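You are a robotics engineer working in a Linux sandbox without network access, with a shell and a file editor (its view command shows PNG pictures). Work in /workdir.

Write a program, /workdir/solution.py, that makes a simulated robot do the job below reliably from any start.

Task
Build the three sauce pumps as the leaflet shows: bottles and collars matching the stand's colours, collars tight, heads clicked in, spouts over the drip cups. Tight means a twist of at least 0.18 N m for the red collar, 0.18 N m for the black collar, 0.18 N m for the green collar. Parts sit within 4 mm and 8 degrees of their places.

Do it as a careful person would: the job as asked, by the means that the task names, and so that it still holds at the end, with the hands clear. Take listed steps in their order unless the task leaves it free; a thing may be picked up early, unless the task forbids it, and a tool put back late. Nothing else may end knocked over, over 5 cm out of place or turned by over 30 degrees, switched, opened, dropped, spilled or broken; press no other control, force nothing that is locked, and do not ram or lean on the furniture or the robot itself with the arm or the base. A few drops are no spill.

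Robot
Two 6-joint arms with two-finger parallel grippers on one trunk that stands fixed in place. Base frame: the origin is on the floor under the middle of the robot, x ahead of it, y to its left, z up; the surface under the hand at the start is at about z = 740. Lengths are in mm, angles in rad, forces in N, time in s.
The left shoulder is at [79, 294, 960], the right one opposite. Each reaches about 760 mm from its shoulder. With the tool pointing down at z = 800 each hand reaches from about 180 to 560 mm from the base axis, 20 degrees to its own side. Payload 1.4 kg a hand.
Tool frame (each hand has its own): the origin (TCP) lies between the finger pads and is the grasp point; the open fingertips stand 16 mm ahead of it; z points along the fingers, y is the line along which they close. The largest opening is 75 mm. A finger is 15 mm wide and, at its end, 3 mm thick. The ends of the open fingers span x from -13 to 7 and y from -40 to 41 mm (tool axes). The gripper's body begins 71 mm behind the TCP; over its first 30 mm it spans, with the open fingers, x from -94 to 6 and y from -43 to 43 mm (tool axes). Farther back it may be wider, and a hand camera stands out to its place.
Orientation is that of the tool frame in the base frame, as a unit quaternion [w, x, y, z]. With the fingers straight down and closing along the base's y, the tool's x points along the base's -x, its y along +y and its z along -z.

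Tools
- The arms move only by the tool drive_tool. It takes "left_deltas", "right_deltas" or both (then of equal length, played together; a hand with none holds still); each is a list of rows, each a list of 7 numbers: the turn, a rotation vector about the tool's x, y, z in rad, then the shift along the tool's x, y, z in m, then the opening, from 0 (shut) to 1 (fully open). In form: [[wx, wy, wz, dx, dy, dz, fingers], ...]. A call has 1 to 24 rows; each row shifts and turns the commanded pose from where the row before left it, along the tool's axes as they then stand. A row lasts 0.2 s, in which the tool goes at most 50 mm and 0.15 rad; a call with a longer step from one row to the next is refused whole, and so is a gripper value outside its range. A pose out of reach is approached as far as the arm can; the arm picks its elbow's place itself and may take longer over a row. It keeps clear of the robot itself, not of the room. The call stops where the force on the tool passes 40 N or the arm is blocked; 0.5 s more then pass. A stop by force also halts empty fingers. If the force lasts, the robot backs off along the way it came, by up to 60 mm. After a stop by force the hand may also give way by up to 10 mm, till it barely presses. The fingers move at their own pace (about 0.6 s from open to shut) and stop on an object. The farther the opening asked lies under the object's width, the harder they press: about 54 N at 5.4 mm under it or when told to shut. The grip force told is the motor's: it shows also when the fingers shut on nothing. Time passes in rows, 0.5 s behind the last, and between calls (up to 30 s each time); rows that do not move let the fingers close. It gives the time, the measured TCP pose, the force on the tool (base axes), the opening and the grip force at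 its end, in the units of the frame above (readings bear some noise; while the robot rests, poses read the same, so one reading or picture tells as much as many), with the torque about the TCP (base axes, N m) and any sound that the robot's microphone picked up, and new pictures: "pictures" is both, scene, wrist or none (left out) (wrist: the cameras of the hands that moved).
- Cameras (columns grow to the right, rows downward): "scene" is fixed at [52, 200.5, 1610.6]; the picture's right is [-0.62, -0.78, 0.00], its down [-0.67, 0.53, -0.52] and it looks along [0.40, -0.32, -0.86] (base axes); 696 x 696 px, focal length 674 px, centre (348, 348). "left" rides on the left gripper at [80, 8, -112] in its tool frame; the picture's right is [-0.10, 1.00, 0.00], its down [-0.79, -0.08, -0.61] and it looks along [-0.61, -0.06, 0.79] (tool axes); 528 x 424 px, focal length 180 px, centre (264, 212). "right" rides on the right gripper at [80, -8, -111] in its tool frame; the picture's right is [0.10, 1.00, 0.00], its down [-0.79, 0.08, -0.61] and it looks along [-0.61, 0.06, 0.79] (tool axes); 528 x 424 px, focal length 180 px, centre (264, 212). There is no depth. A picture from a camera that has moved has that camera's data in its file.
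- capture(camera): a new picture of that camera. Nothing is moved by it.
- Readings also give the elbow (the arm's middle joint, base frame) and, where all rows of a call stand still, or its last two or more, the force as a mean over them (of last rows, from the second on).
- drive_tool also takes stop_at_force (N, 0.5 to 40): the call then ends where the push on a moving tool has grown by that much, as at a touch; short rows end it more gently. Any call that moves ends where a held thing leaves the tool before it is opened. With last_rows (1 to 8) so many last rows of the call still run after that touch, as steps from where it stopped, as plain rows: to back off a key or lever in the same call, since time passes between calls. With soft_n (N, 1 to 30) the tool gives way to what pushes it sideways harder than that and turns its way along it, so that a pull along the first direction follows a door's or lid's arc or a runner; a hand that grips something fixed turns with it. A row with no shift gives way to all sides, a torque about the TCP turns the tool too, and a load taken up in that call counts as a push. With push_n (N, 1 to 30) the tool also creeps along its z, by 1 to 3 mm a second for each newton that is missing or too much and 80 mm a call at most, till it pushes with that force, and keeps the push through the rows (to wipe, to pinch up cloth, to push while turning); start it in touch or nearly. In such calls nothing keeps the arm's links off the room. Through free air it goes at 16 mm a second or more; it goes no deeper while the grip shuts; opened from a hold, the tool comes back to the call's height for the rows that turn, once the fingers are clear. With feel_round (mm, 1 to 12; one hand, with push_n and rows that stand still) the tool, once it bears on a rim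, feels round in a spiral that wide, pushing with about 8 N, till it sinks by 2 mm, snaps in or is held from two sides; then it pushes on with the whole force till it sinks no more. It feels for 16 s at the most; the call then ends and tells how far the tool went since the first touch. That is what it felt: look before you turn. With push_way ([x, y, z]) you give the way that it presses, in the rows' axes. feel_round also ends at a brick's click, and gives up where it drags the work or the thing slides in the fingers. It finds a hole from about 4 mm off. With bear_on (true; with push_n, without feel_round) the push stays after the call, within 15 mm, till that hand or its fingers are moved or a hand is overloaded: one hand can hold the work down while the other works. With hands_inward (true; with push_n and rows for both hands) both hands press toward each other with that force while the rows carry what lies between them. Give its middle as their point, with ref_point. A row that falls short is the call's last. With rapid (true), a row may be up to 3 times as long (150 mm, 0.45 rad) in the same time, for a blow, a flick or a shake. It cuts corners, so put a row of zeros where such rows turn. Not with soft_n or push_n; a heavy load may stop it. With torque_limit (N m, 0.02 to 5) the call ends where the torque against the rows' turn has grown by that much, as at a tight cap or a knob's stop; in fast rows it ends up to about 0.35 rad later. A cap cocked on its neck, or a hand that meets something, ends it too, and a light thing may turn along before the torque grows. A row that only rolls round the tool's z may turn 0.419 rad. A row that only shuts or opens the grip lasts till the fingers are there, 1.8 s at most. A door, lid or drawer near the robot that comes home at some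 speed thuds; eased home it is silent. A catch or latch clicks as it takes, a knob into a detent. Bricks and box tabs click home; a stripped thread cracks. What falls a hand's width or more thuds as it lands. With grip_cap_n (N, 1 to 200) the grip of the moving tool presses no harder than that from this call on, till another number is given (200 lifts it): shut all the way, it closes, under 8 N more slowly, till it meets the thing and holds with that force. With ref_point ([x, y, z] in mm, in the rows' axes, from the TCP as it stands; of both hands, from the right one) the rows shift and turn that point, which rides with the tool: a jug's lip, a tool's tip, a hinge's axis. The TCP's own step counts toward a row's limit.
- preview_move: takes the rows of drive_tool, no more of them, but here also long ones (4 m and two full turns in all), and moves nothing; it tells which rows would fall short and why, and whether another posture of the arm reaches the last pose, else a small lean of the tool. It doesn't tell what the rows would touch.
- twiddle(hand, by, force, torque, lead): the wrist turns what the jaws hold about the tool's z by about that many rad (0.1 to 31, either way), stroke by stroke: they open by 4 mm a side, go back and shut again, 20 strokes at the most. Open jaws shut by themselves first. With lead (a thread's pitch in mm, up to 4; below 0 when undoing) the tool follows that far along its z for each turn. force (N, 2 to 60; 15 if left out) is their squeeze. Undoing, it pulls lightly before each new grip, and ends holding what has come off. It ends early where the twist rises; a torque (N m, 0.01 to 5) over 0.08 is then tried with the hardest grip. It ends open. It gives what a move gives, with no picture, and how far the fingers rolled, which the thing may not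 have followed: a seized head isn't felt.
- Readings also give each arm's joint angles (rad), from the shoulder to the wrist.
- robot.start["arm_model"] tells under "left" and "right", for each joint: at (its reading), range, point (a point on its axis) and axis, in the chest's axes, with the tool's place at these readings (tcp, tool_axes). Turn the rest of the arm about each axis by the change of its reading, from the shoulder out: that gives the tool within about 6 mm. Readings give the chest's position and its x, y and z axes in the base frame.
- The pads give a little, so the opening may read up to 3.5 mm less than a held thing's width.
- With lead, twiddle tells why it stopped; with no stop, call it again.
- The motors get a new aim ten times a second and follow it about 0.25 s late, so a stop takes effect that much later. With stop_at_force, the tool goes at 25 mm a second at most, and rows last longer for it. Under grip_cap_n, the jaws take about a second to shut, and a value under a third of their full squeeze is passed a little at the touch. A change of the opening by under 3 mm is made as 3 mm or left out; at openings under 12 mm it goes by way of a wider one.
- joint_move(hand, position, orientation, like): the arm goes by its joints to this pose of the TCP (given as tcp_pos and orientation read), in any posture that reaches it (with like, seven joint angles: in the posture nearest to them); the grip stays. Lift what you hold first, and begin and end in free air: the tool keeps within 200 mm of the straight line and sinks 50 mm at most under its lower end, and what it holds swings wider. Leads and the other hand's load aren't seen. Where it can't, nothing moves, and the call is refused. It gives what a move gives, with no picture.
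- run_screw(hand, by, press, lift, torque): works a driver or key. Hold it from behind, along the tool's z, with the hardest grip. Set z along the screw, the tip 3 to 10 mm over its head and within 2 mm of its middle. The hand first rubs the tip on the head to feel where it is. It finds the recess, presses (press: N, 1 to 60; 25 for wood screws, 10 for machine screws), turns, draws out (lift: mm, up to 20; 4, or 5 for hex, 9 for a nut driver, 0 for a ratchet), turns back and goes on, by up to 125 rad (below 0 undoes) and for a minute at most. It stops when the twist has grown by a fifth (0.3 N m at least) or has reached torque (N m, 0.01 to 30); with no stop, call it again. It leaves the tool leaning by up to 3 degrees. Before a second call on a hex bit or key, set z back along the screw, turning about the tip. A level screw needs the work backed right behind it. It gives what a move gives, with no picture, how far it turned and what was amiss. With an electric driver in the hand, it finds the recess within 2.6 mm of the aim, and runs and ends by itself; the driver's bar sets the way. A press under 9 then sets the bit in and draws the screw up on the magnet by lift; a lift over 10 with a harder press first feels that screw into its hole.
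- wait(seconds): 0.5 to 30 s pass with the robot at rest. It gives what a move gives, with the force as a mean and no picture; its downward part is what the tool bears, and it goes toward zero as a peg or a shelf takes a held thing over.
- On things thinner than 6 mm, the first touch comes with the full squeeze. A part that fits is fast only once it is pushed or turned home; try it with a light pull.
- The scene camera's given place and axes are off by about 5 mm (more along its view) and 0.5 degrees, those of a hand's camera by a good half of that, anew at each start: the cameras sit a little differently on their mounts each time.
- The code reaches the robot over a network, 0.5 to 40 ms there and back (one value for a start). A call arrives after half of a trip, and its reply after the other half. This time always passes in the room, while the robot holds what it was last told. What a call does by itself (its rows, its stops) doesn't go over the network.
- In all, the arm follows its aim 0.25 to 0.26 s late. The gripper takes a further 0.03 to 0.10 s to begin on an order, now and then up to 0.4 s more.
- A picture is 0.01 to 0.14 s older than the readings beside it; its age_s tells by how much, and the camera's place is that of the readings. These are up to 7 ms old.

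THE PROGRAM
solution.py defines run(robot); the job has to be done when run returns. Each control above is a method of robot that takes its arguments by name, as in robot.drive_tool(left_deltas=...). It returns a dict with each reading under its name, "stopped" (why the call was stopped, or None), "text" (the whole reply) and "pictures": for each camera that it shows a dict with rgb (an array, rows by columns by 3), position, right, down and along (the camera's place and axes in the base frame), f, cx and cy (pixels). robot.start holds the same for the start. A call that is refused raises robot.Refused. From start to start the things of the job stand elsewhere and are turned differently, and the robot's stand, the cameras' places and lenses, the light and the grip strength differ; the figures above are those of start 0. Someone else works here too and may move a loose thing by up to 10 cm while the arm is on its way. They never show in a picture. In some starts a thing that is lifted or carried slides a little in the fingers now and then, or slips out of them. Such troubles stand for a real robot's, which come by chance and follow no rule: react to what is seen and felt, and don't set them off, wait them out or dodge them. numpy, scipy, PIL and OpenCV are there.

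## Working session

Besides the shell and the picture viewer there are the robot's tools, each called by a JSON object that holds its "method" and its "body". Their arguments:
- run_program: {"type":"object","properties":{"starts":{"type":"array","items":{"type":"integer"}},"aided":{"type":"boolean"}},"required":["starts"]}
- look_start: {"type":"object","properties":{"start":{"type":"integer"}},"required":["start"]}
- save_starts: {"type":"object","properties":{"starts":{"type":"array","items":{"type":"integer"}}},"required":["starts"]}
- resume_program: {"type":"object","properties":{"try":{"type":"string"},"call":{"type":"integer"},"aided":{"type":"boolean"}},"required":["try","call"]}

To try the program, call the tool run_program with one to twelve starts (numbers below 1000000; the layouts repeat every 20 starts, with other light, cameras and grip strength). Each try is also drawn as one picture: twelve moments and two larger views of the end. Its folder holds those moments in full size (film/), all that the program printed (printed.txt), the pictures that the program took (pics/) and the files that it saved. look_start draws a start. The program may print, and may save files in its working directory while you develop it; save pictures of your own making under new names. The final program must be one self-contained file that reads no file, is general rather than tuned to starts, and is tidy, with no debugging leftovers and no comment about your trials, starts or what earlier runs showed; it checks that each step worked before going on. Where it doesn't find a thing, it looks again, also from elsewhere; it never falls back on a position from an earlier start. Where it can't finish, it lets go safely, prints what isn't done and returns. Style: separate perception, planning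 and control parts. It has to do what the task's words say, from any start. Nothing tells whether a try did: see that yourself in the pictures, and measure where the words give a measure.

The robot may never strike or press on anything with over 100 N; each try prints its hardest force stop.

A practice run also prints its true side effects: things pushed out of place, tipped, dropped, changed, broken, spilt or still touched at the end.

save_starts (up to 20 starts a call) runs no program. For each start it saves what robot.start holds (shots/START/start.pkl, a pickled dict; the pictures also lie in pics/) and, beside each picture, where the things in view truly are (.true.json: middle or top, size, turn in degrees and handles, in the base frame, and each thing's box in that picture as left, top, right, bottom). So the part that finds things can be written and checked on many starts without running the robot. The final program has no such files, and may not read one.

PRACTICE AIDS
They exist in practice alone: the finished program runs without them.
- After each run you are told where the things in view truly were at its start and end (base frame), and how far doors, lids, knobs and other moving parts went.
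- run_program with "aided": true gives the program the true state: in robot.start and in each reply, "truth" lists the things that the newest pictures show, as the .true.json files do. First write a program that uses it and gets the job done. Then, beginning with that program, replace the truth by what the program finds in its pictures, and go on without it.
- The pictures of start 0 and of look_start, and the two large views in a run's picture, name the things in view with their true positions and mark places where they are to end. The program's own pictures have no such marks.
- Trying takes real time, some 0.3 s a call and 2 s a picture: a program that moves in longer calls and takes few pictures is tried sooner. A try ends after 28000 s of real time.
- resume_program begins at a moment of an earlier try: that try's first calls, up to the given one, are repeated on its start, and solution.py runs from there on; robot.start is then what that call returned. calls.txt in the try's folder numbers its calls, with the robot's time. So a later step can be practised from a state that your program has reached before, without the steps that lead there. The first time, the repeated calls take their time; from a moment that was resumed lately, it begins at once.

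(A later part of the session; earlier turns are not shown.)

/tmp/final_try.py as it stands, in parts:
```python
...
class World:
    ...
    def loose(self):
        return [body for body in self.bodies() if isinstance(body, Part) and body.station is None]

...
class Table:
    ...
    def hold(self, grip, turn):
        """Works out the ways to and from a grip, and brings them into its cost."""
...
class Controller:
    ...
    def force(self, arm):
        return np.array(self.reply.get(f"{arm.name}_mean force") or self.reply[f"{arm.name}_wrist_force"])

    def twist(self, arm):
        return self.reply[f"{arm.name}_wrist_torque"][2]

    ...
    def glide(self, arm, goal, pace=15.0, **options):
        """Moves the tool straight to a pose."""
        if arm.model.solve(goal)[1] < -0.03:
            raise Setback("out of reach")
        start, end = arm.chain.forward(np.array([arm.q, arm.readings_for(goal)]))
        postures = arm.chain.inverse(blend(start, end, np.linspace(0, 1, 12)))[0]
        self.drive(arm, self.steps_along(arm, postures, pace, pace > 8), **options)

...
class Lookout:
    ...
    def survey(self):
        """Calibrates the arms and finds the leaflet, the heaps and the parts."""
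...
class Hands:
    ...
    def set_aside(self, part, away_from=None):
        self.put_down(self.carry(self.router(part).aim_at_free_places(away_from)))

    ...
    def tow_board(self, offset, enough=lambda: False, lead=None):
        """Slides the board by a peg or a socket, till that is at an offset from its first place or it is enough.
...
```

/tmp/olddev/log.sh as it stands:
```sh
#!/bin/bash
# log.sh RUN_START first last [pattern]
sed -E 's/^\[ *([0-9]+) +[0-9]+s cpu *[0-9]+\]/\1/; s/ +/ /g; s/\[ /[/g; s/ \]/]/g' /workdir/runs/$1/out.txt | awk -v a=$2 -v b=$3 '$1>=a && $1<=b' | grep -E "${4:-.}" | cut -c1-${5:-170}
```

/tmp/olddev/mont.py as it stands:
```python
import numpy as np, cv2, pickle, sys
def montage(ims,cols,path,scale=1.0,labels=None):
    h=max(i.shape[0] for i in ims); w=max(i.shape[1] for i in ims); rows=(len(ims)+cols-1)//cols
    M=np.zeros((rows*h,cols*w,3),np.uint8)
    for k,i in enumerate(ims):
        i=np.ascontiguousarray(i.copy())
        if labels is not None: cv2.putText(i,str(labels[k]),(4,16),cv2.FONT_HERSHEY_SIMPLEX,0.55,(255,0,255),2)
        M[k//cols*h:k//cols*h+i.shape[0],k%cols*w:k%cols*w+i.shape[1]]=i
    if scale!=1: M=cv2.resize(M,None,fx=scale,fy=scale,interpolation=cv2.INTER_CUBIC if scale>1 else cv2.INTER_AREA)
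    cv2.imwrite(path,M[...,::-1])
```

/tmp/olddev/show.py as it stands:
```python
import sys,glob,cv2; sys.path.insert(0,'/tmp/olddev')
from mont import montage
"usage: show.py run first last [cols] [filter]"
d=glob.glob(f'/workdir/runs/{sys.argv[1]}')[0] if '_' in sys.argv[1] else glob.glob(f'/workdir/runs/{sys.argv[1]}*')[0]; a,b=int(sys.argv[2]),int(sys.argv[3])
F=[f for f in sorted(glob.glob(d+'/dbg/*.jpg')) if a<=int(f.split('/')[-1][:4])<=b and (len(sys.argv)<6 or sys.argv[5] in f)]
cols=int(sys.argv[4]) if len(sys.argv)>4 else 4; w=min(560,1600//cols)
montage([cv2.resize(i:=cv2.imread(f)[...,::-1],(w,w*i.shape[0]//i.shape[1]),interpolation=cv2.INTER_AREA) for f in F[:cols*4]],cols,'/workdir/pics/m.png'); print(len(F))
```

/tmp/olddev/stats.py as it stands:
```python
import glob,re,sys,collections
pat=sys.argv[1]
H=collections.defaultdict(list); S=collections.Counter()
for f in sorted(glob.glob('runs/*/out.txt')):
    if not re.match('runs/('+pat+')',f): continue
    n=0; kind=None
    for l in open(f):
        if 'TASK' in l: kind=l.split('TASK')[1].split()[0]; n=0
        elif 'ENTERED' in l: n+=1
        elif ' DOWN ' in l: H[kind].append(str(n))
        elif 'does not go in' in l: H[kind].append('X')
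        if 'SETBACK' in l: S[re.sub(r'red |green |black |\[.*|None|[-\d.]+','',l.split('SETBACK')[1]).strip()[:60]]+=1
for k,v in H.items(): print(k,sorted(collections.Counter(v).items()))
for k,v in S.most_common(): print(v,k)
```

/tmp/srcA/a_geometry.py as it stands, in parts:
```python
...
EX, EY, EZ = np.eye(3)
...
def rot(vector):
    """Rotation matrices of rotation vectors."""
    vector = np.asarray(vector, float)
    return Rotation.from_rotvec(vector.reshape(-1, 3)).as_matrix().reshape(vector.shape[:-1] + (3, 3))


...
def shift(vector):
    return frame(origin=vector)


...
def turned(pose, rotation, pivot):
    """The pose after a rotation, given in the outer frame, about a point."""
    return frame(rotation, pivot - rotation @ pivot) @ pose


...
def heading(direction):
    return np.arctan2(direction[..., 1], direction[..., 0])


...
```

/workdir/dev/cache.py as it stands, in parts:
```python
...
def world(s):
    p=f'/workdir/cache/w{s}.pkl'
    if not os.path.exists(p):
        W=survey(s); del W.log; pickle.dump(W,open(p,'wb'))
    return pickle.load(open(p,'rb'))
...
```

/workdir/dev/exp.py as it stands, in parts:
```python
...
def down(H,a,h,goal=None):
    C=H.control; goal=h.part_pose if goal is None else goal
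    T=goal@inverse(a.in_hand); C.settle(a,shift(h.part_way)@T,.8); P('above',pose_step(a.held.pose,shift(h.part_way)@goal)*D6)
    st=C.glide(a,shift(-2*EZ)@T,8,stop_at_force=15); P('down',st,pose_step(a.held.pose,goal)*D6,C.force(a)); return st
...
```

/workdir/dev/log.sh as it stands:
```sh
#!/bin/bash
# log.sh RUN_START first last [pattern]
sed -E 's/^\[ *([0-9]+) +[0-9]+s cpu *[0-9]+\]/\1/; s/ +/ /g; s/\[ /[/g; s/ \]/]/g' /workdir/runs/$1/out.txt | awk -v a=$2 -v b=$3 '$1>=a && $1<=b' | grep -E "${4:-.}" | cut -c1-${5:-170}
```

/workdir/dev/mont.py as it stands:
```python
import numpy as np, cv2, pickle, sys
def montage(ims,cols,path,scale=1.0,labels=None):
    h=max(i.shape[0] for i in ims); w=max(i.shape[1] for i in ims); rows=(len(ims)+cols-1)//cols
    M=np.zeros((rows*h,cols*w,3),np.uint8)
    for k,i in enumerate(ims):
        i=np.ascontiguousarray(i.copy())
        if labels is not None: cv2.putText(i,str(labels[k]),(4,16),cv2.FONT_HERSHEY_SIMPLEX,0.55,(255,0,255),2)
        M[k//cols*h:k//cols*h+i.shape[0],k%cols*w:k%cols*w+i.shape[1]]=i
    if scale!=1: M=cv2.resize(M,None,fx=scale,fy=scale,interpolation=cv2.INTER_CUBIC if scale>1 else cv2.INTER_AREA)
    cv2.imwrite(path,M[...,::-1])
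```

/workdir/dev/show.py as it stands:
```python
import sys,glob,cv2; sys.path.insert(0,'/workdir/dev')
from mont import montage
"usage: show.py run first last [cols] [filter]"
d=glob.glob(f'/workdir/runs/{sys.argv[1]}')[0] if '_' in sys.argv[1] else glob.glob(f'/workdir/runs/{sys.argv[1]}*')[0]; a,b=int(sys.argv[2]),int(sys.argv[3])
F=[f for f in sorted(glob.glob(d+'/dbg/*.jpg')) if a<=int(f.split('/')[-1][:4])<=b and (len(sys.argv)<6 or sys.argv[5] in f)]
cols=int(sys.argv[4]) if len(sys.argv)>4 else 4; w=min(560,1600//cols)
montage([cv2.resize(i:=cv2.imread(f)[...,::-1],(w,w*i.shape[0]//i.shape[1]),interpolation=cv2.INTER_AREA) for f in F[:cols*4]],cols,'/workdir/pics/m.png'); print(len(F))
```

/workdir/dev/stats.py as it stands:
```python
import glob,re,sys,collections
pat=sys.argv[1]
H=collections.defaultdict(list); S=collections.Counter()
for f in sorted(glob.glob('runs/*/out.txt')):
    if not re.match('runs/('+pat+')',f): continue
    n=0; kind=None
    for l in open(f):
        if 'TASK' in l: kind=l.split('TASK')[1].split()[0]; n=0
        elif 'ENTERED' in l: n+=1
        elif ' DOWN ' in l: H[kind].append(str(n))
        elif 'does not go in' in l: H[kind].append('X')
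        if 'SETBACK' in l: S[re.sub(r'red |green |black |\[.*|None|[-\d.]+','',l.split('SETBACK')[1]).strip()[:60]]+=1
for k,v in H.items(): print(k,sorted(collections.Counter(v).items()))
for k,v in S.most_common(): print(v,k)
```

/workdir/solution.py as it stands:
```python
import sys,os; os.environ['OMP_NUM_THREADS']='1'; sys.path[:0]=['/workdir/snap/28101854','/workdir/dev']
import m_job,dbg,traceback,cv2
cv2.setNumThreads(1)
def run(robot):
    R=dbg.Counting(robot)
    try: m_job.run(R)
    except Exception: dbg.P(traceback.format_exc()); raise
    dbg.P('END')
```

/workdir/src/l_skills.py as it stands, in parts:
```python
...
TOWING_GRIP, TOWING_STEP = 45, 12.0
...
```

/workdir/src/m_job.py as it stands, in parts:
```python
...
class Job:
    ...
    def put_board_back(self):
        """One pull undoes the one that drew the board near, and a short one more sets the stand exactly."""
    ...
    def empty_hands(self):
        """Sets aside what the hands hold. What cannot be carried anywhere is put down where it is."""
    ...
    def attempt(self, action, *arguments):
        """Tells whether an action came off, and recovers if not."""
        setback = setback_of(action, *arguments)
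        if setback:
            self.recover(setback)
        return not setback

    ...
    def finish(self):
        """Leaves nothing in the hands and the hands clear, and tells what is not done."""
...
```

```bash
cd /workdir; python dev/stats.py 055; grep -l CRASH runs/055_*/out.txt; dev/log.sh 055_start268 600 1300 "TASK|SETBACK|ENTERED|DOWN|SEARCHED|found|towed|mouth|PLAN take spring|tow " 200 | cut -c1-170 | head -120
```

```text
drip [('1', 39)]
bottle [('1', 35), ('2', 1), ('X', 2)]
tube [('1', 36)]
collar [('1', 30), ('2', 5), ('5', 1)]
spring [('1', 34), ('2', 2), ('X', 2)]
head [('1', 32), ('2', 4), ('X', 4)]
8 the head is not clicked in with its spout over the cup
4 the bottle is not where it was
4 the head does not go in
3 the drip cup does not sit right
3 out of reach
2 the bottle does not go in
2 the spring does not go in
2 the spring is not where it was
2 no way for the head
2 the collar is not where it was
2 the head is not where it was
2 the way to the head is blocked
1 the drip cup is not where it was
1 the fingers have missed the drip cup
1 the way to the tube is blocked
1 the way to the spring is blocked
1 the tube is not where it was
603 TASK collar green place
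629 ENTERED 12.44 of 16.9 from [-0.38 0.15 4.] 
630 DOWN 15.33 of 16.9
636 TASK collar green fasten
700 TASK collar black place
725 ENTERED 10.95 of 16.9 from [-0.26 0.12 3.46] 
727 DOWN 18.46 of 16.9
733 TASK collar black fasten
796 TASK collar red place
822 ENTERED 10.25 of 16.9 from [0.06 0.24 5.61] 
823 DOWN 11.96 of 16.9
829 TASK collar red fasten
891 TASK spring red place
891 PLAN take spring [-84.76 -123.88 17.7] 2.02 r(-85,-124,39 w14 tilt10) r(55,80,161 w14 tilt10)
920 ENTERED 10.3 of 16.0 from [0.3 -0.83 6.18] 
921 DOWN 18.17 of 16.0
927 mouth red [113.88]
927 TASK spring black place
927 PLAN take spring [-113.49 -320.56 6.5] 4.77 r(-102,-322,19 w14 tilt10) r(46,5,151 w14 tilt80)
953 ENTERED 12.18 of 16.0 from [0.14 -0.33 5.4] 
954 DOWN 19.72 of 16.0
960 mouth black []
965 mouth black [153.43 122.31]
965 TASK spring green place
965 PLAN take spring [247.27 -343.3 7.6] 4.85 r(239,-347,28 w14 tilt50) r(52,-73,160 w14 tilt50)
990 ENTERED 11.99 of 16.0 from [-0.02 0.17 3.6] 
991 DOWN 19.24 of 16.0
997 mouth green []
1001 mouth green [138.48 94.91]
1009 tow [151.96 36.91 0.] [3.3 -2.6 2.15]
1011 tow [151.96 36.91 0.] [-10.6 0.6 2.4]
1013 tow [151.96 36.91 0.] [-13.4 -1.4 2.7]
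1015 tow [145.28 34.14 0.] [-14.3 1.3 -0.2]
1017 tow [130.27 27.89 0.] [-16.5 1.6 -0.2]
1019 tow [120.04 24.18 0.] [-13.8 -1.7 -2.4]
1021 tow [105.7 20.32 0.] [-11.4 -0.8 -7.7]
1023 tow [92.47 16.57 0.] [-12.4 -2.2 -5.8]
1025 tow [80.62 13.02 0.] [-11.4 -2.9 -5.5]
1027 tow [68.98 10.95 0.] [-12.5 -2. -4.9]
1029 tow [56.16 8.02 0.] [-13.6 -2.8 -5.5]
1031 tow [42.99 6.4 0.] [-14.4 -0.2 -7.]
1033 tow [29.69 3.66 0.] [-12.6 -1.9 -8.6]
1035 tow [18.26 4.33 0.] [-13.9 -0.6 -8.7]
1037 tow [3.9 1.72 0.] [-9.3 -2.5 -8.4]
1039 tow [3.9 1.72 0.] [-13. 0.5 -7.8]
1041 tow [3.9 1.72 0.] [-19.7 2. -6.8]
1043 tow [3.9 1.72 0.] [-19.2 2.3 -8.1]
1045 tow [0.76 1.87 0.] [-14.4 -1.5 -9.]
1051 towed [-0. 0. 0.91 -3.28 2.47 -0.]
1059 tow [-3.29 2.94 -0.] [0.01 -0.22 -0.16]
1061 tow [-3.29 2.94 -0.] [6.6 -3.8 0.3]
1063 tow [-3.29 2.94 -0.] [9.5 -4.6 -0.6]
1065 tow [-3.29 2.94 -0.] [7.6 -4. -0.1]
1067 tow [-3.29 2.94 -0.] [8.2 -5.4 0.]
1069 tow [-3.29 2.94 -0.] [7.3 -6.7 0.2]
1071 tow [-3.29 2.94 -0.] [8.1 -7.5 -0.5]
1073 tow [-3.29 2.94 -0.] [8.1 -7.3 0.4]
1075 tow [-3.29 2.94 -0.] [7.2 -9.5 -1.8]
1077 tow [-3.29 2.94 -0.] [8.4 -9.1 -2.7]
1079 tow [-3.29 2.94 -0.] [9.1 -9.8 -3.]
1081 tow [-3.29 2.94 -0.] [10.1 -10.1 -1.6]
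1083 tow [-3.29 2.94 -0.] [10.9 -11.3 -4.]
1085 tow [-0.91 1.68 -0.] [6.8 -9.9 -4.4]
1087 tow [-0.91 1.68 -0.] [8.3 -12.6 -5.]
1089 tow [-0.91 1.68 -0.] [8.4 -11.9 -4.8]
1091 tow [0.78 -0.12 -0.] [6.9 -12.4 -3.9]
1097 towed [-0. 0. 1.53 0.79 -0.93 -0.]
1097 TASK head red place
1125 ENTERED 0.59 of 22.9 from [0.24 -0.19 4.47] 
1136 ENTERED 15.6 of 22.9 from [-0.2 -2.57 2.75] 
1137 DOWN 25.22 of 22.9
1143 TASK head red fasten
1161 TASK head black place
1187 ENTERED 18.03 of 22.9 from [0.35 0.01 5.91] 
1188 DOWN 24.4 of 22.9
1194 TASK head green place
1222 ENTERED 17.93 of 22.9 from [-0.41 0.39 4.33] 
1223 DOWN 24.24 of 22.9
1229 TASK head black fasten
1246 TASK head green fasten
```

```bash
cd /workdir && ls -d runs/029* runs/039*; ls runs/055_start268/film; ls runs/055_start268/dbg | awk -F_ '$1>=950 && $1<=970'; python dev/show.py 055_start268 950 966 4
```

```text
runs/029_start0
runs/039_start1
00_0s.png
01_605s.png
02_1059s.png
03_1413s.png
04_1428s.png
05_1450s.png
06_1456s.png
07_1462s.png
08_1481s.png
09_1569s.png
10_1630s.png
11_1665s.png
0951_151_aim.jpg
0960_152_sits.jpg
0965_153_sits.jpg
0969_154_refit.jpg
3
```

View /workdir/runs/055_start268/film.png

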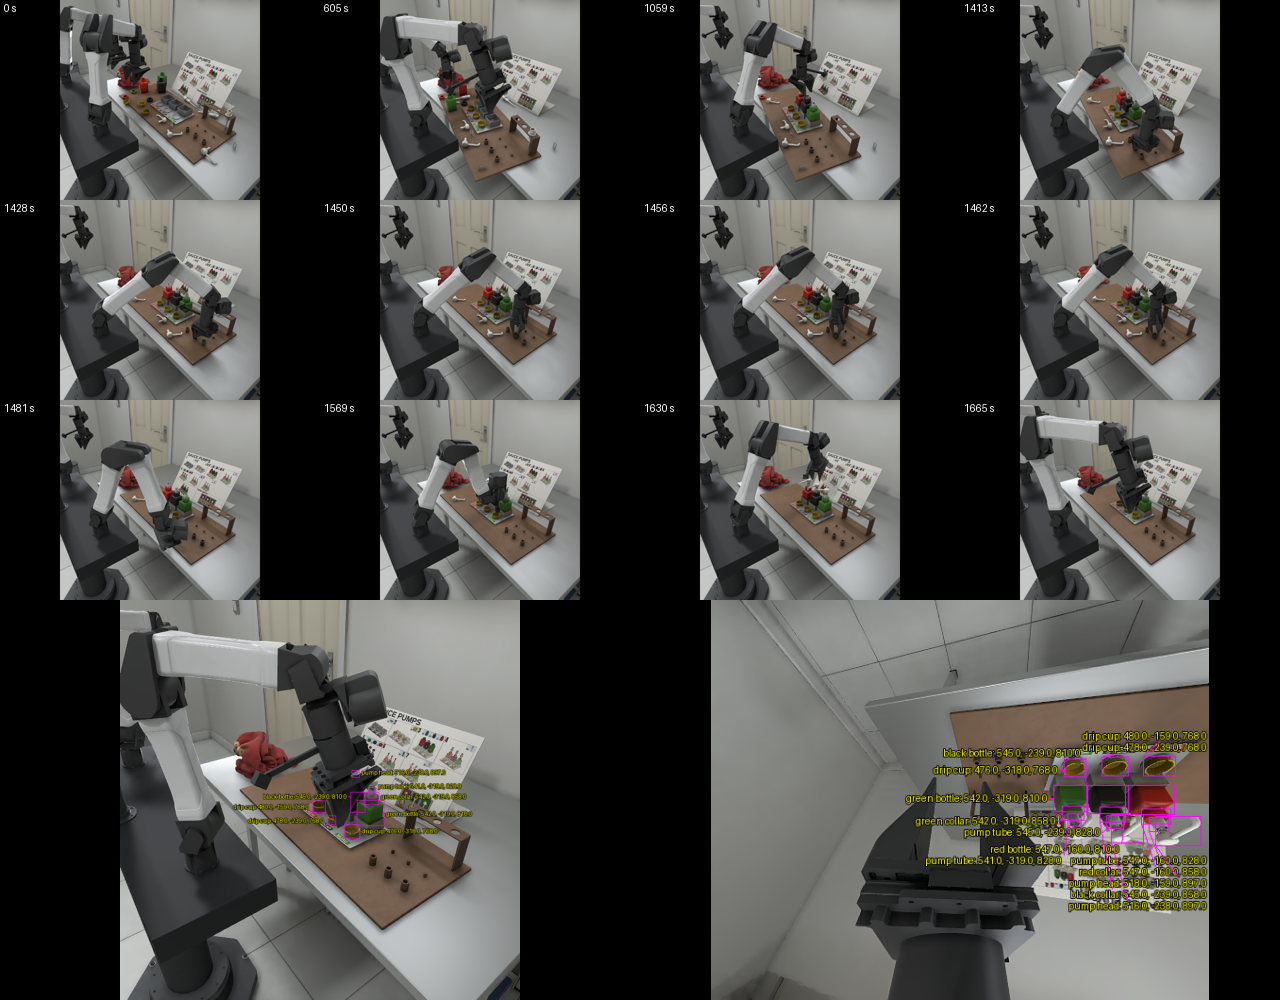

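View /workdir/pics/m.png

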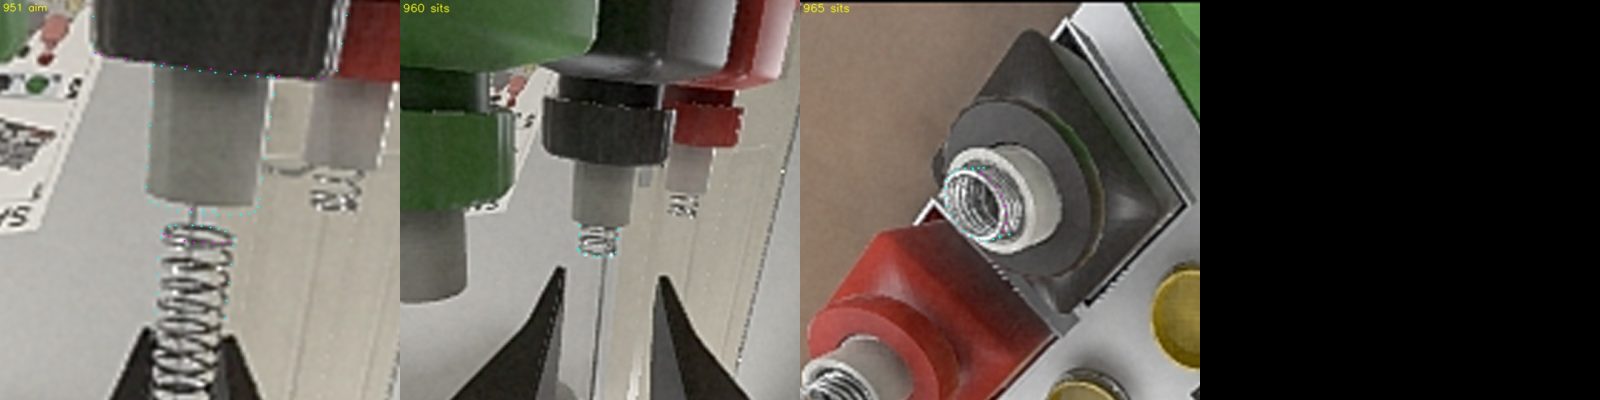

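```bash
cd /workdir && for s in 264 265 266 267 268 269 270 271 272 273 274 275; do echo "== $s: $(dev/log.sh 055_start$s 0 9999 SETBACK 200 | sed 's/SETBACK //; s/the //; s/ None//; s/\[.*//' | tr '\n' ';')"; done; grep -h "heard" runs/055_*/replies.txt | sed 's/.*heard//' | sort | uniq -c; grep -n "thud" runs/055_*/replies.txt | cut -c1-60
```

```text
== 264: 163 drip cup does not sit right ;263 green bottle is not where it was ;
== 265: 132 drip cup is not where it was ;181 drip cup does not sit right ;205 fingers have missed the drip cup ;
== 266: 205 green bottle is not where it was ;306 green bottle does not go in;1117 spring does not go in;1122 spring is not where it was ;1369 head is not clicked in with its spout over the cup;1386 head is not clicked in with its spout over the cup;1526 no way for head;1659 no way for head;1675 out of reach;1771 head is not clicked in with its spout over the cup;1793 head is not clicked in with its spout over the cup;
== 267: 294 way to the tube is blocked ;881 head is not clicked in with its spout over the cup;
== 268: 135 way to the spring is blocked ;252 spring is not where it was ;550 tube is not where it was ;
== 269: 227 red bottle is not where it was ;369 out of reach;514 black collar is not where it was ;
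== 270: 229 green bottle does not go in;894 head is not where it was ;
== 271: 213 green bottle is not where it was ;985 head is not clicked in with its spout over the cup;
== 272: 872 way to the head is blocked ;895 way to the head is blocked ;1027 head does not go in;
== 273: 489 black collar is not where it was ;
== 274: 829 out of reach;926 spring does not go in;1060 head is not clicked in with its spout over the cup;1174 head does not go in;1269 head does not go in;
== 275: 86 drip cup does not sit right ;972 head does not go in;1020 head is not clicked in with its spout over the cup;1025 head is not where it was ;
     36 : snap
```

```bash
cd /workdir
dev/e <<'E'
sub('l_skills','''            before, aside = aside, way - (way @ ahead) * ahead
            step = np.clip(0.5 * way @ ahead, 2, TOWING_STEP) * ahead + 0.6 * aside + 2 * (aside - before)
            control.glide(arm, shift(step) @ arm.tool, 4)
''','''            before, aside, stride = aside, way - (way @ ahead) * ahead, np.clip(0.5 * way @ ahead, 2, TOWING_STEP)
            step = stride * ahead + 0.6 * aside + 2 * (aside - before)
            turn = 0 if offset.any() else min(stride / (way @ ahead), 1) * heading(world.first_place[:3, 0])
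            control.glide(arm, shift(step) @ turned(arm.tool, rot(turn * EZ), hold.site), 4)
''')
sub('l_skills','''        lead is another point of the board that is to get there instead.
''','''        lead is another point of the board that is to get there instead. On the way back the hand turns the board too.
''')
sub('l_skills',"P('  tow', way, control.force(arm))  #dbg","P('  tow', way, control.force(arm), np.degrees(heading(world.first_place[:3, 0])), control.twist(arm))  #dbg")
E
cat > dev/towtest.py <<'E'
"practice: survey, tow the board out, and put it back"
import m_job,dbg
from m_job import *
def run(R):
    J=Job(R); J.lookout.survey()
    def out(way):
        for other in filter(lies_in_the_boards_way,J.world.loose()): J.hands.set_aside(other)
        J.hands.tow_board(-way*EX)
    dbg.P('TOW OUT',J.farthest_tow); J.attempt(out,J.farthest_tow); J.empty_hands()
    dbg.P('TOW BACK'); J.put_board_back(); J.finish()
E
sed -i "s|else \"import scramble; scramble.run(R)\" if mode=='scramble' else|else f\"import {mode}; {mode}.run(R)\" if mode in ('scramble','towtest') else|" dev/mk.py && python dev/mk.py towtest && cat solution.py; grep -n "def turned" -A4 src/a_geometry.py; grep -n "def heading" -A3 src/a_geometry.py
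```

```text
import sys,os; os.environ['OMP_NUM_THREADS']='1'; sys.path[:0]=['/workdir/snap/28110007','/workdir/dev']
import m_job,dbg,traceback,cv2
cv2.setNumThreads(1)
def run(robot):
    R=dbg.Counting(robot)
    try: import towtest; towtest.run(R)
    except Exception: dbg.P(traceback.format_exc()); raise
    dbg.P('END')
106:def turned(pose, rotation, pivot):
107-    """The pose after a rotation, given in the outer frame, about a point."""
108-    return frame(rotation, pivot - rotation @ pivot) @ pose
109-
110-
122:def heading(direction):
123-    return np.arctan2(direction[..., 1], direction[..., 0])
124-
125-
```

{"method": "run_program", "body": {"starts": [200,203,206,208,215,217], "aided": true}}

```text
start 200: the program ran to its end; ended at 332 s after 269 calls; force stops 0; side effects: none; picture: runs/056_start200/film.png
truly, at the start (base frame, mm): red bottle middle [504.0, 114.0, 802.0], turned 72.0 degrees; pump tube middle [582.0, -368.0, 765.0], turned 13.0 degrees; drip cup middle [320.0, -197.0, 756.0], turned 167.0 degrees; black bottle middle [608.0, 36.0, 802.0], turned 72.0 degrees; pump tube middle [410.0, -356.0, 762.0], turned -51.0 degrees; spring middle [672.0, -324.0, 747.0], turned -90.0 degrees; drip cup middle [469.0, 10.0, 760.0], turned 178.0 degrees; green bottle middle [610.0, 115.0, 802.0], turned -90.0 degrees; pump tube middle [615.0, -500.0, 816.0], turned -90.0 degrees; spring middle [471.0, -542.0, 768.0], turned -133.0 degrees; drip cup middle [365.0, 26.0, 760.0], turned -90.0 degrees; red collar middle [359.0, 131.0, 758.0], turned -92.0 degrees; pump head middle [377.0, -428.0, 760.0], turned -178.0 degrees; black collar middle [301.0, -17.0, 748.0], turned 26.0 degrees; pump head middle [383.0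, -271.0, 760.0], turned 85.0 degrees; green collar middle [430.0, 136.0, 758.0], turned -90.0 degrees
truly, at the end (base frame, mm): red bottle middle [509.0, 113.0, 802.0], turned 71.0 degrees; pump tube middle [572.0, -370.0, 765.0], turned 9.0 degrees; drip cup middle [368.0, -124.0, 760.0], turned 175.0 degrees; black bottle middle [612.0, 33.0, 802.0], turned 70.0 degrees; pump tube middle [405.0, -352.0, 762.0], turned -52.0 degrees; spring middle [672.0, -324.0, 747.0], turned -90.0 degrees; drip cup middle [473.0, 11.0, 760.0], turned 176.0 degrees; green bottle middle [616.0, 113.0, 802.0], turned -91.0 degrees; pump tube middle [606.0, -502.0, 816.0], turned -92.0 degrees; spring middle [463.0, -540.0, 768.0], turned -134.0 degrees; drip cup middle [370.0, 30.0, 760.0], turned -91.0 degrees; red collar middle [366.0, 135.0, 758.0], turned -93.0 degrees; pump head middle [371.0, -424.0, 760.0], turned -179.0 degrees; black collar middle [386.0, -49.0, 758.0], turned 45.0 degrees; pump head middle [380.0, -268.0, 760.0], turned 83.0 degrees; green collar middle [438.0, 138.0, 758.0], turned -91.0 degrees
Not done: the drip cup of the red pump.
Not done: the drip cup of the black pump.
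Not done: the drip cup of the green pump.
Not done: the bottle of the red pump.
Not done: the bottle of the black pump.
Not done: the bottle of the green pump.
Not done: the tube of the red pump.
Not done: the tube of the black pump.
Not done: the tube of the green pump.
Not done: the collar of the red pump.
Not done: the collar of the black pump.
Not done: the collar of the green pump.
Not done: the spring of the red pump.
Not done: the spring of the black pump.
Not done: the spring of the green pump.
Not done: the head of the red pump.
Not done: the head of the black pump.
Not done: the head of the green pump.

start 203: the program ran to its end; ended at 371 s after 273 calls; force stops 0; side effects: none; picture: runs/056_start203/film.png
truly, at the start (base frame, mm): red bottle middle [625.0, 155.0, 802.0], turned 170.0 degrees; pump tube middle [446.0, -323.0, 762.0], turned -45.0 degrees; spring middle [460.0, -86.0, 768.0], turned 123.0 degrees; drip cup middle [358.0, -3.0, 750.0], turned 156.0 degrees; black bottle middle [742.0, 306.0, 792.0], turned 162.0 degrees; pump tube middle [726.0, -140.0, 751.0], turned -167.0 degrees; spring middle [718.0, -286.0, 758.0], turned 101.0 degrees; drip cup middle [397.0, 79.0, 760.0], turned -151.0 degrees; green bottle middle [476.0, 309.0, 802.0], turned -175.0 degrees; pump tube middle [700.0, -349.0, 758.0], turned -147.0 degrees; spring middle [415.0, -408.0, 758.0], turned -30.0 degrees; drip cup middle [539.0, 123.0, 760.0], turned -171.0 degrees; red collar middle [366.0, 175.0, 754.0], turned 61.0 degrees; pump head middle [397.0, -146.0, 757.0], turned -124.0 degrees; black collar middle [581.0, 237.0, 758.0], turned 144.0 degrees; pump head middle [467.0, -241.0, 760.0], turned -121.0 degrees
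truly, at the end (base frame, mm): red bottle middle [627.0, 153.0, 802.0], turned 170.0 degrees; pump tube middle [446.0, -324.0, 762.0], turned -47.0 degrees; spring middle [459.0, -85.0, 768.0], turned 122.0 degrees; drip cup middle [416.0, 50.0, 760.0], turned 43.0 degrees; black bottle middle [742.0, 306.0, 792.0], turned 162.0 degrees; pump tube middle [726.0, -140.0, 751.0], turned -167.0 degrees; spring middle [718.0, -286.0, 758.0], turned 101.0 degrees; drip cup middle [501.0, 213.0, 760.0], turned -171.0 degrees; green bottle middle [481.0, 310.0, 802.0], turned -175.0 degrees; pump tube middle [698.0, -351.0, 758.0], turned -146.0 degrees; spring middle [408.0, -423.0, 758.0], turned -14.0 degrees; drip cup middle [541.0, 123.0, 760.0], turned -172.0 degrees; red collar middle [429.0, 162.0, 758.0], turned -69.0 degrees; pump head middle [431.0, -76.0, 760.0], turned -60.0 degrees; black collar middle [585.0, 236.0, 758.0], turned 143.0 degrees; pump head middle [465.0, -240.0, 760.0], turned -121.0 degrees
Not done: the drip cup of the red pump.
Not done: the drip cup of the black pump.
Not done: the drip cup of the green pump.
Not done: the bottle of the red pump.
Not done: the bottle of the black pump.
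Not done: the bottle of the green pump.
Not done: the tube of the red pump.
Not done: the tube of the black pump.
Not done: the tube of the green pump.
Not done: the collar of the red pump.
Not done: the collar of the black pump.
Not done: the collar of the green pump.
Not done: the spring of the red pump.
Not done: the spring of the black pump.
Not done: the spring of the green pump.
Not done: the head of the red pump.
Not done: the head of the black pump.
Not done: the head of the green pump.

start 206: the program ran to its end; ended at 334 s after 268 calls; force stops 0; side effects: none; picture: runs/056_start206/film.png
truly, at the start (base frame, mm): red bottle middle [523.0, 59.0, 802.0], turned 139.0 degrees; pump tube middle [529.0, -278.0, 761.0], turned 55.0 degrees; spring middle [441.0, -303.0, 768.0], turned 111.0 degrees; drip cup middle [634.0, -85.0, 760.0], turned -45.0 degrees; black bottle middle [610.0, 60.0, 802.0], turned -90.0 degrees; pump tube middle [556.0, -391.0, 762.0], turned 103.0 degrees; spring middle [681.0, -418.0, 758.0], turned 24.0 degrees; drip cup middle [354.0, 24.0, 760.0], turned 11.0 degrees; green bottle middle [723.0, 155.0, 767.0], turned 179.0 degrees; pump tube middle [596.0, -517.0, 755.0], turned 56.0 degrees; spring middle [417.0, -494.0, 768.0], turned -130.0 degrees; drip cup middle [339.0, -119.0, 760.0], turned -48.0 degrees; red collar middle [573.0, 205.0, 758.0], turned 97.0 degrees; pump head middle [638.0, -245.0, 760.0], turned -82.0 degrees; black collar middle [320.0, 139.0, 755.0], turned -116.0 degrees; pump head middle [338.0, -197.0, 754.0], turned 106.0 degrees
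truly, at the end (base frame, mm): red bottle middle [524.0, 59.0, 802.0], turned 138.0 degrees; pump tube middle [523.0, -278.0, 762.0], turned 61.0 degrees; spring middle [434.0, -300.0, 768.0], turned 109.0 degrees; drip cup middle [633.0, -87.0, 760.0], turned -47.0 degrees; black bottle middle [611.0, 59.0, 802.0], turned -91.0 degrees; pump tube middle [546.0, -392.0, 762.0], turned 108.0 degrees; spring middle [681.0, -418.0, 758.0], turned 24.0 degrees; drip cup middle [356.0, 29.0, 760.0], turned 9.0 degrees; green bottle middle [723.0, 155.0, 767.0], turned 179.0 degrees; pump tube middle [656.0, -520.0, 751.0], turned 36.0 degrees; spring middle [405.0, -490.0, 768.0], turned -132.0 degrees; drip cup middle [372.0, -103.0, 760.0], turned -103.0 degrees; red collar middle [579.0, 205.0, 758.0], turned 97.0 degrees; pump head middle [634.0, -246.0, 760.0], turned -83.0 degrees; black collar middle [303.0, 146.0, 748.0], turned -131.0 degrees; pump head middle [354.0, -411.0, 760.0], turned -99.0 degrees
Not done: the drip cup of the red pump.
Not done: the drip cup of the black pump.
Not done: the drip cup of the green pump.
Not done: the bottle of the red pump.
Not done: the bottle of the black pump.
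Not done: the bottle of the green pump.
Not done: the tube of the red pump.
Not done: the tube of the black pump.
Not done: the tube of the green pump.
Not done: the collar of the red pump.
Not done: the collar of the black pump.
Not done: the collar of the green pump.
Not done: the spring of the red pump.
Not done: the spring of the black pump.
Not done: the spring of the green pump.
Not done: the head of the red pump.
Not done: the head of the black pump.
Not done: the head of the green pump.

start 208: the program ran to its end; ended at 368 s after 281 calls; force stops 0; side effects: none; picture: runs/056_start208/film.png
truly, at the start (base frame, mm): red bottle middle [498.0, 57.0, 802.0], turned -103.0 degrees; pump tube middle [654.0, -407.0, 755.0], turned 27.0 degrees; spring middle [668.0, -314.0, 753.0], turned 139.0 degrees; drip cup middle [365.0, -180.0, 760.0], turned -90.0 degrees; black bottle middle [601.0, -18.0, 802.0], turned 72.0 degrees; pump tube middle [664.0, -247.0, 752.0], turned -25.0 degrees; spring middle [405.0, -364.0, 768.0], turned 25.0 degrees; drip cup middle [390.0, -91.0, 760.0], turned -19.0 degrees; green bottle middle [683.0, 77.0, 792.0], turned 1.0 degrees; pump tube middle [615.0, -550.0, 816.0], turned -90.0 degrees; spring middle [551.0, -649.0, 758.0], turned 138.0 degrees; drip cup middle [325.0, -10.0, 758.0], turned -87.0 degrees; red collar middle [349.0, 55.0, 758.0], turned -10.0 degrees; pump head middle [384.0, -413.0, 760.0], turned -23.0 degrees; black collar middle [464.0, -73.0, 758.0], turned 18.0 degrees; pump head middle [392.0, -274.0, 760.0], turned 84.0 degrees
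truly, at the end (base frame, mm): red bottle middle [503.0, 57.0, 802.0], turned -104.0 degrees; pump tube middle [650.0, -386.0, 755.0], turned 26.0 degrees; spring middle [672.0, -313.0, 747.0], turned 89.0 degrees; drip cup middle [366.0, -176.0, 760.0], turned -91.0 degrees; black bottle middle [603.0, -22.0, 802.0], turned 70.0 degrees; pump tube middle [668.0, -247.0, 751.0], turned -17.0 degrees; spring middle [401.0, -361.0, 768.0], turned 23.0 degrees; drip cup middle [393.0, -89.0, 760.0], turned -20.0 degrees; green bottle middle [685.0, 77.0, 792.0], turned -1.0 degrees; pump tube middle [605.0, -552.0, 816.0], turned -93.0 degrees; spring middle [551.0, -649.0, 758.0], turned 138.0 degrees; drip cup middle [422.0, 6.0, 760.0], turned 95.0 degrees; red collar middle [355.0, 59.0, 758.0], turned -11.0 degrees; pump head middle [379.0, -410.0, 760.0], turned -25.0 degrees; black collar middle [467.0, -72.0, 758.0], turned 17.0 degrees; pump head middle [389.0, -271.0, 760.0], turned 83.0 degrees
Not done: the drip cup of the red pump.
Not done: the drip cup of the black pump.
Not done: the drip cup of the green pump.
Not done: the bottle of the red pump.
Not done: the bottle of the black pump.
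Not done: the bottle of the green pump.
Not done: the tube of the red pump.
Not done: the tube of the black pump.
Not done: the tube of the green pump.
Not done: the collar of the red pump.
Not done: the collar of the black pump.
Not done: the collar of the green pump.
Not done: the spring of the red pump.
Not done: the spring of the black pump.
Not done: the spring of the green pump.
Not done: the head of the red pump.
Not done: the head of the black pump.
Not done: the head of the green pump.

start 215: the program ran to its end; ended at 282 s after 233 calls; force stops 0; side effects: none; picture: runs/056_start215/film.png
truly, at the start (base frame, mm): red bottle middle [548.0, 156.0, 802.0], turned 59.0 degrees; pump tube middle [346.0, -277.0, 762.0], turned 112.0 degrees; spring middle [385.0, -356.0, 768.0], turned 54.0 degrees; drip cup middle [257.0, -124.0, 750.0], turned -129.0 degrees; black bottle middle [424.0, 99.0, 802.0], turned 28.0 degrees; pump tube middle [565.0, -395.0, 816.0], turned -90.0 degrees; spring middle [611.0, -409.0, 758.0], turned -177.0 degrees; drip cup middle [341.0, 16.0, 760.0], turned -26.0 degrees; green bottle middle [638.0, 201.0, 792.0], turned 170.0 degrees; pump tube middle [565.0, -450.0, 816.0], turned -90.0 degrees; spring middle [362.0, -486.0, 768.0], turned 73.0 degrees; drip cup middle [259.0, 66.0, 750.0], turned 15.0 degrees; red collar middle [300.0, 141.0, 758.0], turned 37.0 degrees; pump head middle [322.0, -200.0, 760.0], turned 170.0 degrees; black collar middle [463.0, 201.0, 758.0], turned -60.0 degrees; pump head middle [485.0, -316.0, 760.0], turned -38.0 degrees
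truly, at the end (base frame, mm): red bottle middle [553.0, 153.0, 802.0], turned 57.0 degrees; pump tube middle [342.0, -275.0, 762.0], turned 110.0 degrees; spring middle [380.0, -355.0, 768.0], turned 53.0 degrees; drip cup middle [325.0, -91.0, 760.0], turned 24.0 degrees; black bottle middle [428.0, 99.0, 802.0], turned 27.0 degrees; pump tube middle [558.0, -397.0, 816.0], turned -91.0 degrees; spring middle [611.0, -409.0, 758.0], turned -177.0 degrees; drip cup middle [344.0, 18.0, 760.0], turned -27.0 degrees; green bottle middle [638.0, 201.0, 792.0], turned 170.0 degrees; pump tube middle [557.0, -452.0, 816.0], turned -92.0 degrees; spring middle [355.0, -484.0, 768.0], turned 72.0 degrees; drip cup middle [307.0, -392.0, 760.0], turned -101.0 degrees; red collar middle [305.0, 144.0, 758.0], turned 36.0 degrees; pump head middle [320.0, -197.0, 760.0], turned 169.0 degrees; black collar middle [470.0, 200.0, 758.0], turned -61.0 degrees; pump head middle [481.0, -317.0, 760.0], turned -39.0 degrees
Not done: the drip cup of the red pump.
Not done: the drip cup of the black pump.
Not done: the drip cup of the green pump.
Not done: the bottle of the red pump.
Not done: the bottle of the black pump.
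Not done: the bottle of the green pump.
Not done: the tube of the red pump.
Not done: the tube of the black pump.
Not done: the tube of the green pump.
Not done: the collar of the red pump.
Not done: the collar of the black pump.
Not done: the collar of the green pump.
Not done: the spring of the red pump.
Not done: the spring of the black pump.
Not done: the spring of the green pump.
Not done: the head of the red pump.
Not done: the head of the black pump.
Not done: the head of the green pump.

start 217: the program ran to its end; ended at 346 s after 268 calls; force stops 0; side effects: none; picture: runs/056_start217/film.png
truly, at the start (base frame, mm): red bottle middle [566.0, 72.0, 802.0], turned -176.0 degrees; pump tube middle [419.0, -365.0, 762.0], turned -91.0 degrees; spring middle [596.0, -402.0, 768.0], turned -120.0 degrees; drip cup middle [259.0, -77.0, 754.0], turned 32.0 degrees; black bottle middle [588.0, -58.0, 802.0], turned -100.0 degrees; pump tube middle [593.0, -164.0, 762.0], turned 145.0 degrees; spring middle [510.0, -333.0, 768.0], turned 83.0 degrees; drip cup middle [294.0, 40.0, 760.0], turned -78.0 degrees; green bottle middle [442.0, 197.0, 802.0], turned 110.0 degrees; pump tube middle [605.0, -484.0, 800.0], turned 32.0 degrees; spring middle [402.0, -531.0, 758.0], turned 85.0 degrees; drip cup middle [303.0, 117.0, 760.0], turned -141.0 degrees; red collar middle [380.0, 40.0, 758.0], turned -90.0 degrees; pump head middle [329.0, -169.0, 760.0], turned 162.0 degrees; black collar middle [380.0, 113.0, 758.0], turned -90.0 degrees; pump head middle [334.0, -290.0, 760.0], turned 140.0 degrees
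truly, at the end (base frame, mm): red bottle middle [568.0, 69.0, 802.0], turned -177.0 degrees; pump tube middle [414.0, -364.0, 762.0], turned -92.0 degrees; spring middle [590.0, -404.0, 768.0], turned -120.0 degrees; drip cup middle [318.0, -38.0, 760.0], turned 142.0 degrees; black bottle middle [587.0, -61.0, 802.0], turned -101.0 degrees; pump tube middle [615.0, -177.0, 752.0], turned 175.0 degrees; spring middle [505.0, -334.0, 768.0], turned 82.0 degrees; drip cup middle [324.0, -440.0, 760.0], turned -161.0 degrees; green bottle middle [446.0, 196.0, 802.0], turned 109.0 degrees; pump tube middle [664.0, -479.0, 752.0], turned 92.0 degrees; spring middle [402.0, -531.0, 758.0], turned 85.0 degrees; drip cup middle [306.0, 119.0, 760.0], turned -142.0 degrees; red collar middle [382.0, 41.0, 758.0], turned -91.0 degrees; pump head middle [327.0, -167.0, 760.0], turned 161.0 degrees; black collar middle [383.0, 114.0, 758.0], turned -91.0 degrees; pump head middle [331.0, -287.0, 760.0], turned 139.0 degrees
Not done: the drip cup of the red pump.
Not done: the drip cup of the black pump.
Not done: the drip cup of the green pump.
Not done: the bottle of the red pump.
Not done: the bottle of the black pump.
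Not done: the bottle of the green pump.
Not done: the tube of the red pump.
Not done: the tube of the black pump.
Not done: the tube of the green pump.
Not done: the collar of the red pump.
Not done: the collar of the black pump.
Not done: the collar of the green pump.
Not done: the spring of the red pump.
Not done: the spring of the black pump.
Not done: the spring of the green pump.
Not done: the head of the red pump.
Not done: the head of the black pump.
Not done: the head of the green pump.
```

```bash
cd /workdir; for r in runs/056_*; do echo "$(basename $r) $(grep -h "towed" $r/out.txt | sed 's/.*towed//' | tr '\n' ' ')"; done; dev/log.sh 056_start200 0 999 "TOW| tow " 120 | cut -c1-80
```

```text
056_start200  [-0.    0.   14.05 88.18 38.23  0.  ]  [-0.    0.    0.81 -3.29  1.22  0.  ]  [-0.    0.    1.38  0.42 -0.61  0.  ] 
056_start203  [ 0.   -0.   13.87 88.16 36.55  0.  ]  [ 0.   -0.    0.83  0.4   0.33  0.  ] 
056_start206  [-0.    0.   13.95 88.51 38.64 -0.  ]  [-0.    0.    0.68 -2.61  1.66 -0.  ]  [-0.    0.    1.51  2.62 -1.2  -0.  ] 
056_start208  [-0.    0.   14.08 88.77 39.02 -0.  ]  [-0.    0.    0.61 -4.24  1.37 -0.  ]  [-0.    0.    1.39  1.45 -0.26 -0.  ] 
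056_start215  [ 0.   -0.   10.57 68.52 24.69  0.  ]  [ 0.   -0.    0.58 -3.55  1.55  0.  ]  [ 0.   -0.    1.19  0.37 -0.1   0.  ] 
056_start217  [-0.   -0.    9.17 60.6  19.4   0.  ]  [-0.    0.    0.05 -4.94  0.91  0.  ]  [-0.    0.    0.96  1.28 -0.19  0.  ] 
75 TOW OUT 155
137 tow [-155. 0. 0.] [-3.49 0.97 2.02] 0.0 -0.04
139 tow [-155. 0. 0.] [9.1 -1.3 0.2] 0.0 0.09
141 tow [-155. 0. 0.] [15.9 -0.8 0.] 0.0 -0.04
143 tow [-144.22 -1.66 0.] [13. 0.8 0.2] 0.95 0.0
145 tow [-130.21 -4.62 0.] [14.4 -2.3 -4.3] 2.17 -0.09
147 tow [-116.14 -5.35 0.] [12.8 -1.9 -4.7] 3.42 -0.13
149 tow [-104.27 -6.91 0.] [10.9 -1.4 -5.] 4.46 -0.21
151 tow [-90.65 -8.07 0.] [13.4 -2.8 -7.3] 5.66 -0.09
153 tow [-75.79 -8.8 0.] [11.6 -0.4 -7.1] 7.0 -0.1
155 tow [-61.16 -9.05 0.] [8.7 -0.8 -6.8] 8.3 -0.08
157 tow [-50.11 -8.57 0.] [9.5 0. -9.] 9.31 -0.07
159 tow [-35.3 -7.36 0.] [8.9 0.3 -10.2] 10.65 -0.08
161 tow [-22.14 -5.66 0.] [10.4 1.3 -12.6] 11.87 -0.01
163 tow [-9.71 -3.55 0.] [12.6 -0.9 -17.4] 13.04 -0.09
165 tow [-1.45 -1.87 0.] [7.8 2.8 -18.6] 13.82 -0.02
167 tow [0.87 -1.37 0.] [9. 2.5 -18.6] 14.04 0.04
176 TOW BACK
184 tow [151.24 36.25 0.] [-0.8 0.26 0.62] 14.04 0.0
186 tow [151.24 36.25 0.] [-9. -0.2 6.1] 14.04 0.13
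188 tow [151.24 36.25 0.] [-12.3 -0.3 4.4] 14.04 0.15
190 tow [137.29 30.17 0.] [-10.2 0.4 -1.] 12.71 0.29
192 tow [129.7 27.06 0.] [-10. -2.6 -5.7] 12.01 0.27
194 tow [118.41 23.14 0.] [-11.8 -2.4 -6.6] 10.97 0.3
196 tow [100.83 16.9 0.] [-8.1 -3.1 -5.1] 9.37 0.31
198 tow [94.33 15.3 0.] [-11.5 -2.7 -7.9] 8.79 0.24
200 tow [80.82 11.89 0.] [-14.1 0.1 -9.9] 7.61 0.25
202 tow [68.72 8.89 0.] [-10.3 -2.4 -10.2] 6.58 0.28
204 tow [54.87 6.22 0.] [-11.8 -4.3 -12.8] 5.42 0.31
206 tow [43.05 4.48 0.] [-2.7 -6.2 -13.9] 4.43 0.26
208 tow [31.24 2.77 0.] [-7.4 -4.6 -11.8] 3.43 0.27
210 tow [17.76 1.49 0.] [-0.4 -6.1 -11.5] 2.29 0.17
212 tow [8.32 1.57 0.] [-11.5 -3. -19.1] 1.48 0.28
214 tow [8.32 1.57 0.] [-11.4 -3.4 -14.3] 1.48 0.21
216 tow [0.31 0.68 0.] [-11.8 -2.2 -14.7] 0.81 0.09
230 tow [-3.29 1.64 -0.] [-5.43 1.44 1.36] 0.81 0.14
232 tow [-3.29 1.64 -0.] [6. -1.1 1.3] 0.81 0.01
234 tow [-3.29 1.64 -0.] [8.6 -2.4 -1.4] 0.81 -0.06
236 tow [-3.29 1.64 -0.] [3.3 -1.9 1.8] 0.81 -0.04
238 tow [-3.29 1.64 -0.] [9.2 -4. 1.3] 0.81 0.03
240 tow [-3.29 1.64 -0.] [5.9 -2.9 0.5] 0.81 0.08
242 tow [-3.29 1.64 -0.] [7. -4.3 1.1] 0.81 0.03
244 tow [-3.29 1.64 -0.] [-0.8 -1.6 1.4] 0.81 0.02
246 tow [-3.29 1.64 -0.] [7.9 -4. -1.] 0.81 0.05
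248 tow [-3.29 1.64 -0.] [6.9 -4.9 -0.5] 0.81 0.05
250 tow [-3.29 1.64 -0.] [8.5 -5.9 -0.2] 0.81 0.07
252 tow [-3.29 1.64 -0.] [9.6 -6.3 -1.1] 0.81 0.03
254 tow [-3.29 1.64 -0.] [9.2 -6. 0.] 0.81 0.02
256 tow [-3.29 1.64 -0.] [11.9 -7.3 0.] 0.81 -0.09
258 tow [-3.29 1.64 -0.] [11.7 -6. -0.6] 0.81 -0.15
260 tow [-3.29 1.64 -0.] [7.1 -7.1 1.] 0.81 -0.04
262 tow [0.41 0.12 -0.] [7.5 -7. 0.2] 1.38 -0.14
```

```bash
cd /workdir && dev/e <<'E'
sub('l_skills','''            before, aside, stride = aside, way - (way @ ahead) * ahead, np.clip(0.5 * way @ ahead, 2, TOWING_STEP)
            step = stride * ahead + 0.6 * aside + 2 * (aside - before)
            turn = 0 if offset.any() else min(stride / (way @ ahead), 1) * heading(world.first_place[:3, 0])
            control.glide(arm, shift(step) @ turned(arm.tool, rot(turn * EZ), hold.site), 4)
''','''            before, aside = aside, way - (way @ ahead) * ahead
            step = np.clip(0.5 * way @ ahead, 2, TOWING_STEP) * ahead + 0.6 * aside + 2 * (aside - before)
            control.glide(arm, shift(step + TOWING_GIVE * control.force(arm)[2] * EZ) @ arm.tool, 4)
''')
sub('l_skills','''        lead is another point of the board that is to get there instead. On the way back the hand turns the board too.
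''','''        lead is another point of the board that is to get there instead. The hand gives way up and down.
''')
sub('l_skills','TOWING_GRIP, TOWING_STEP = 45, 12.0','TOWING_GRIP, TOWING_STEP, TOWING_GIVE = 45, 12.0, 0.25')
E
sed -i 's/J.put_board_back(); J.finish()/J.put_board_back()/' dev/towtest.py; python dev/mk.py towtest
```

```text
(no output)
```

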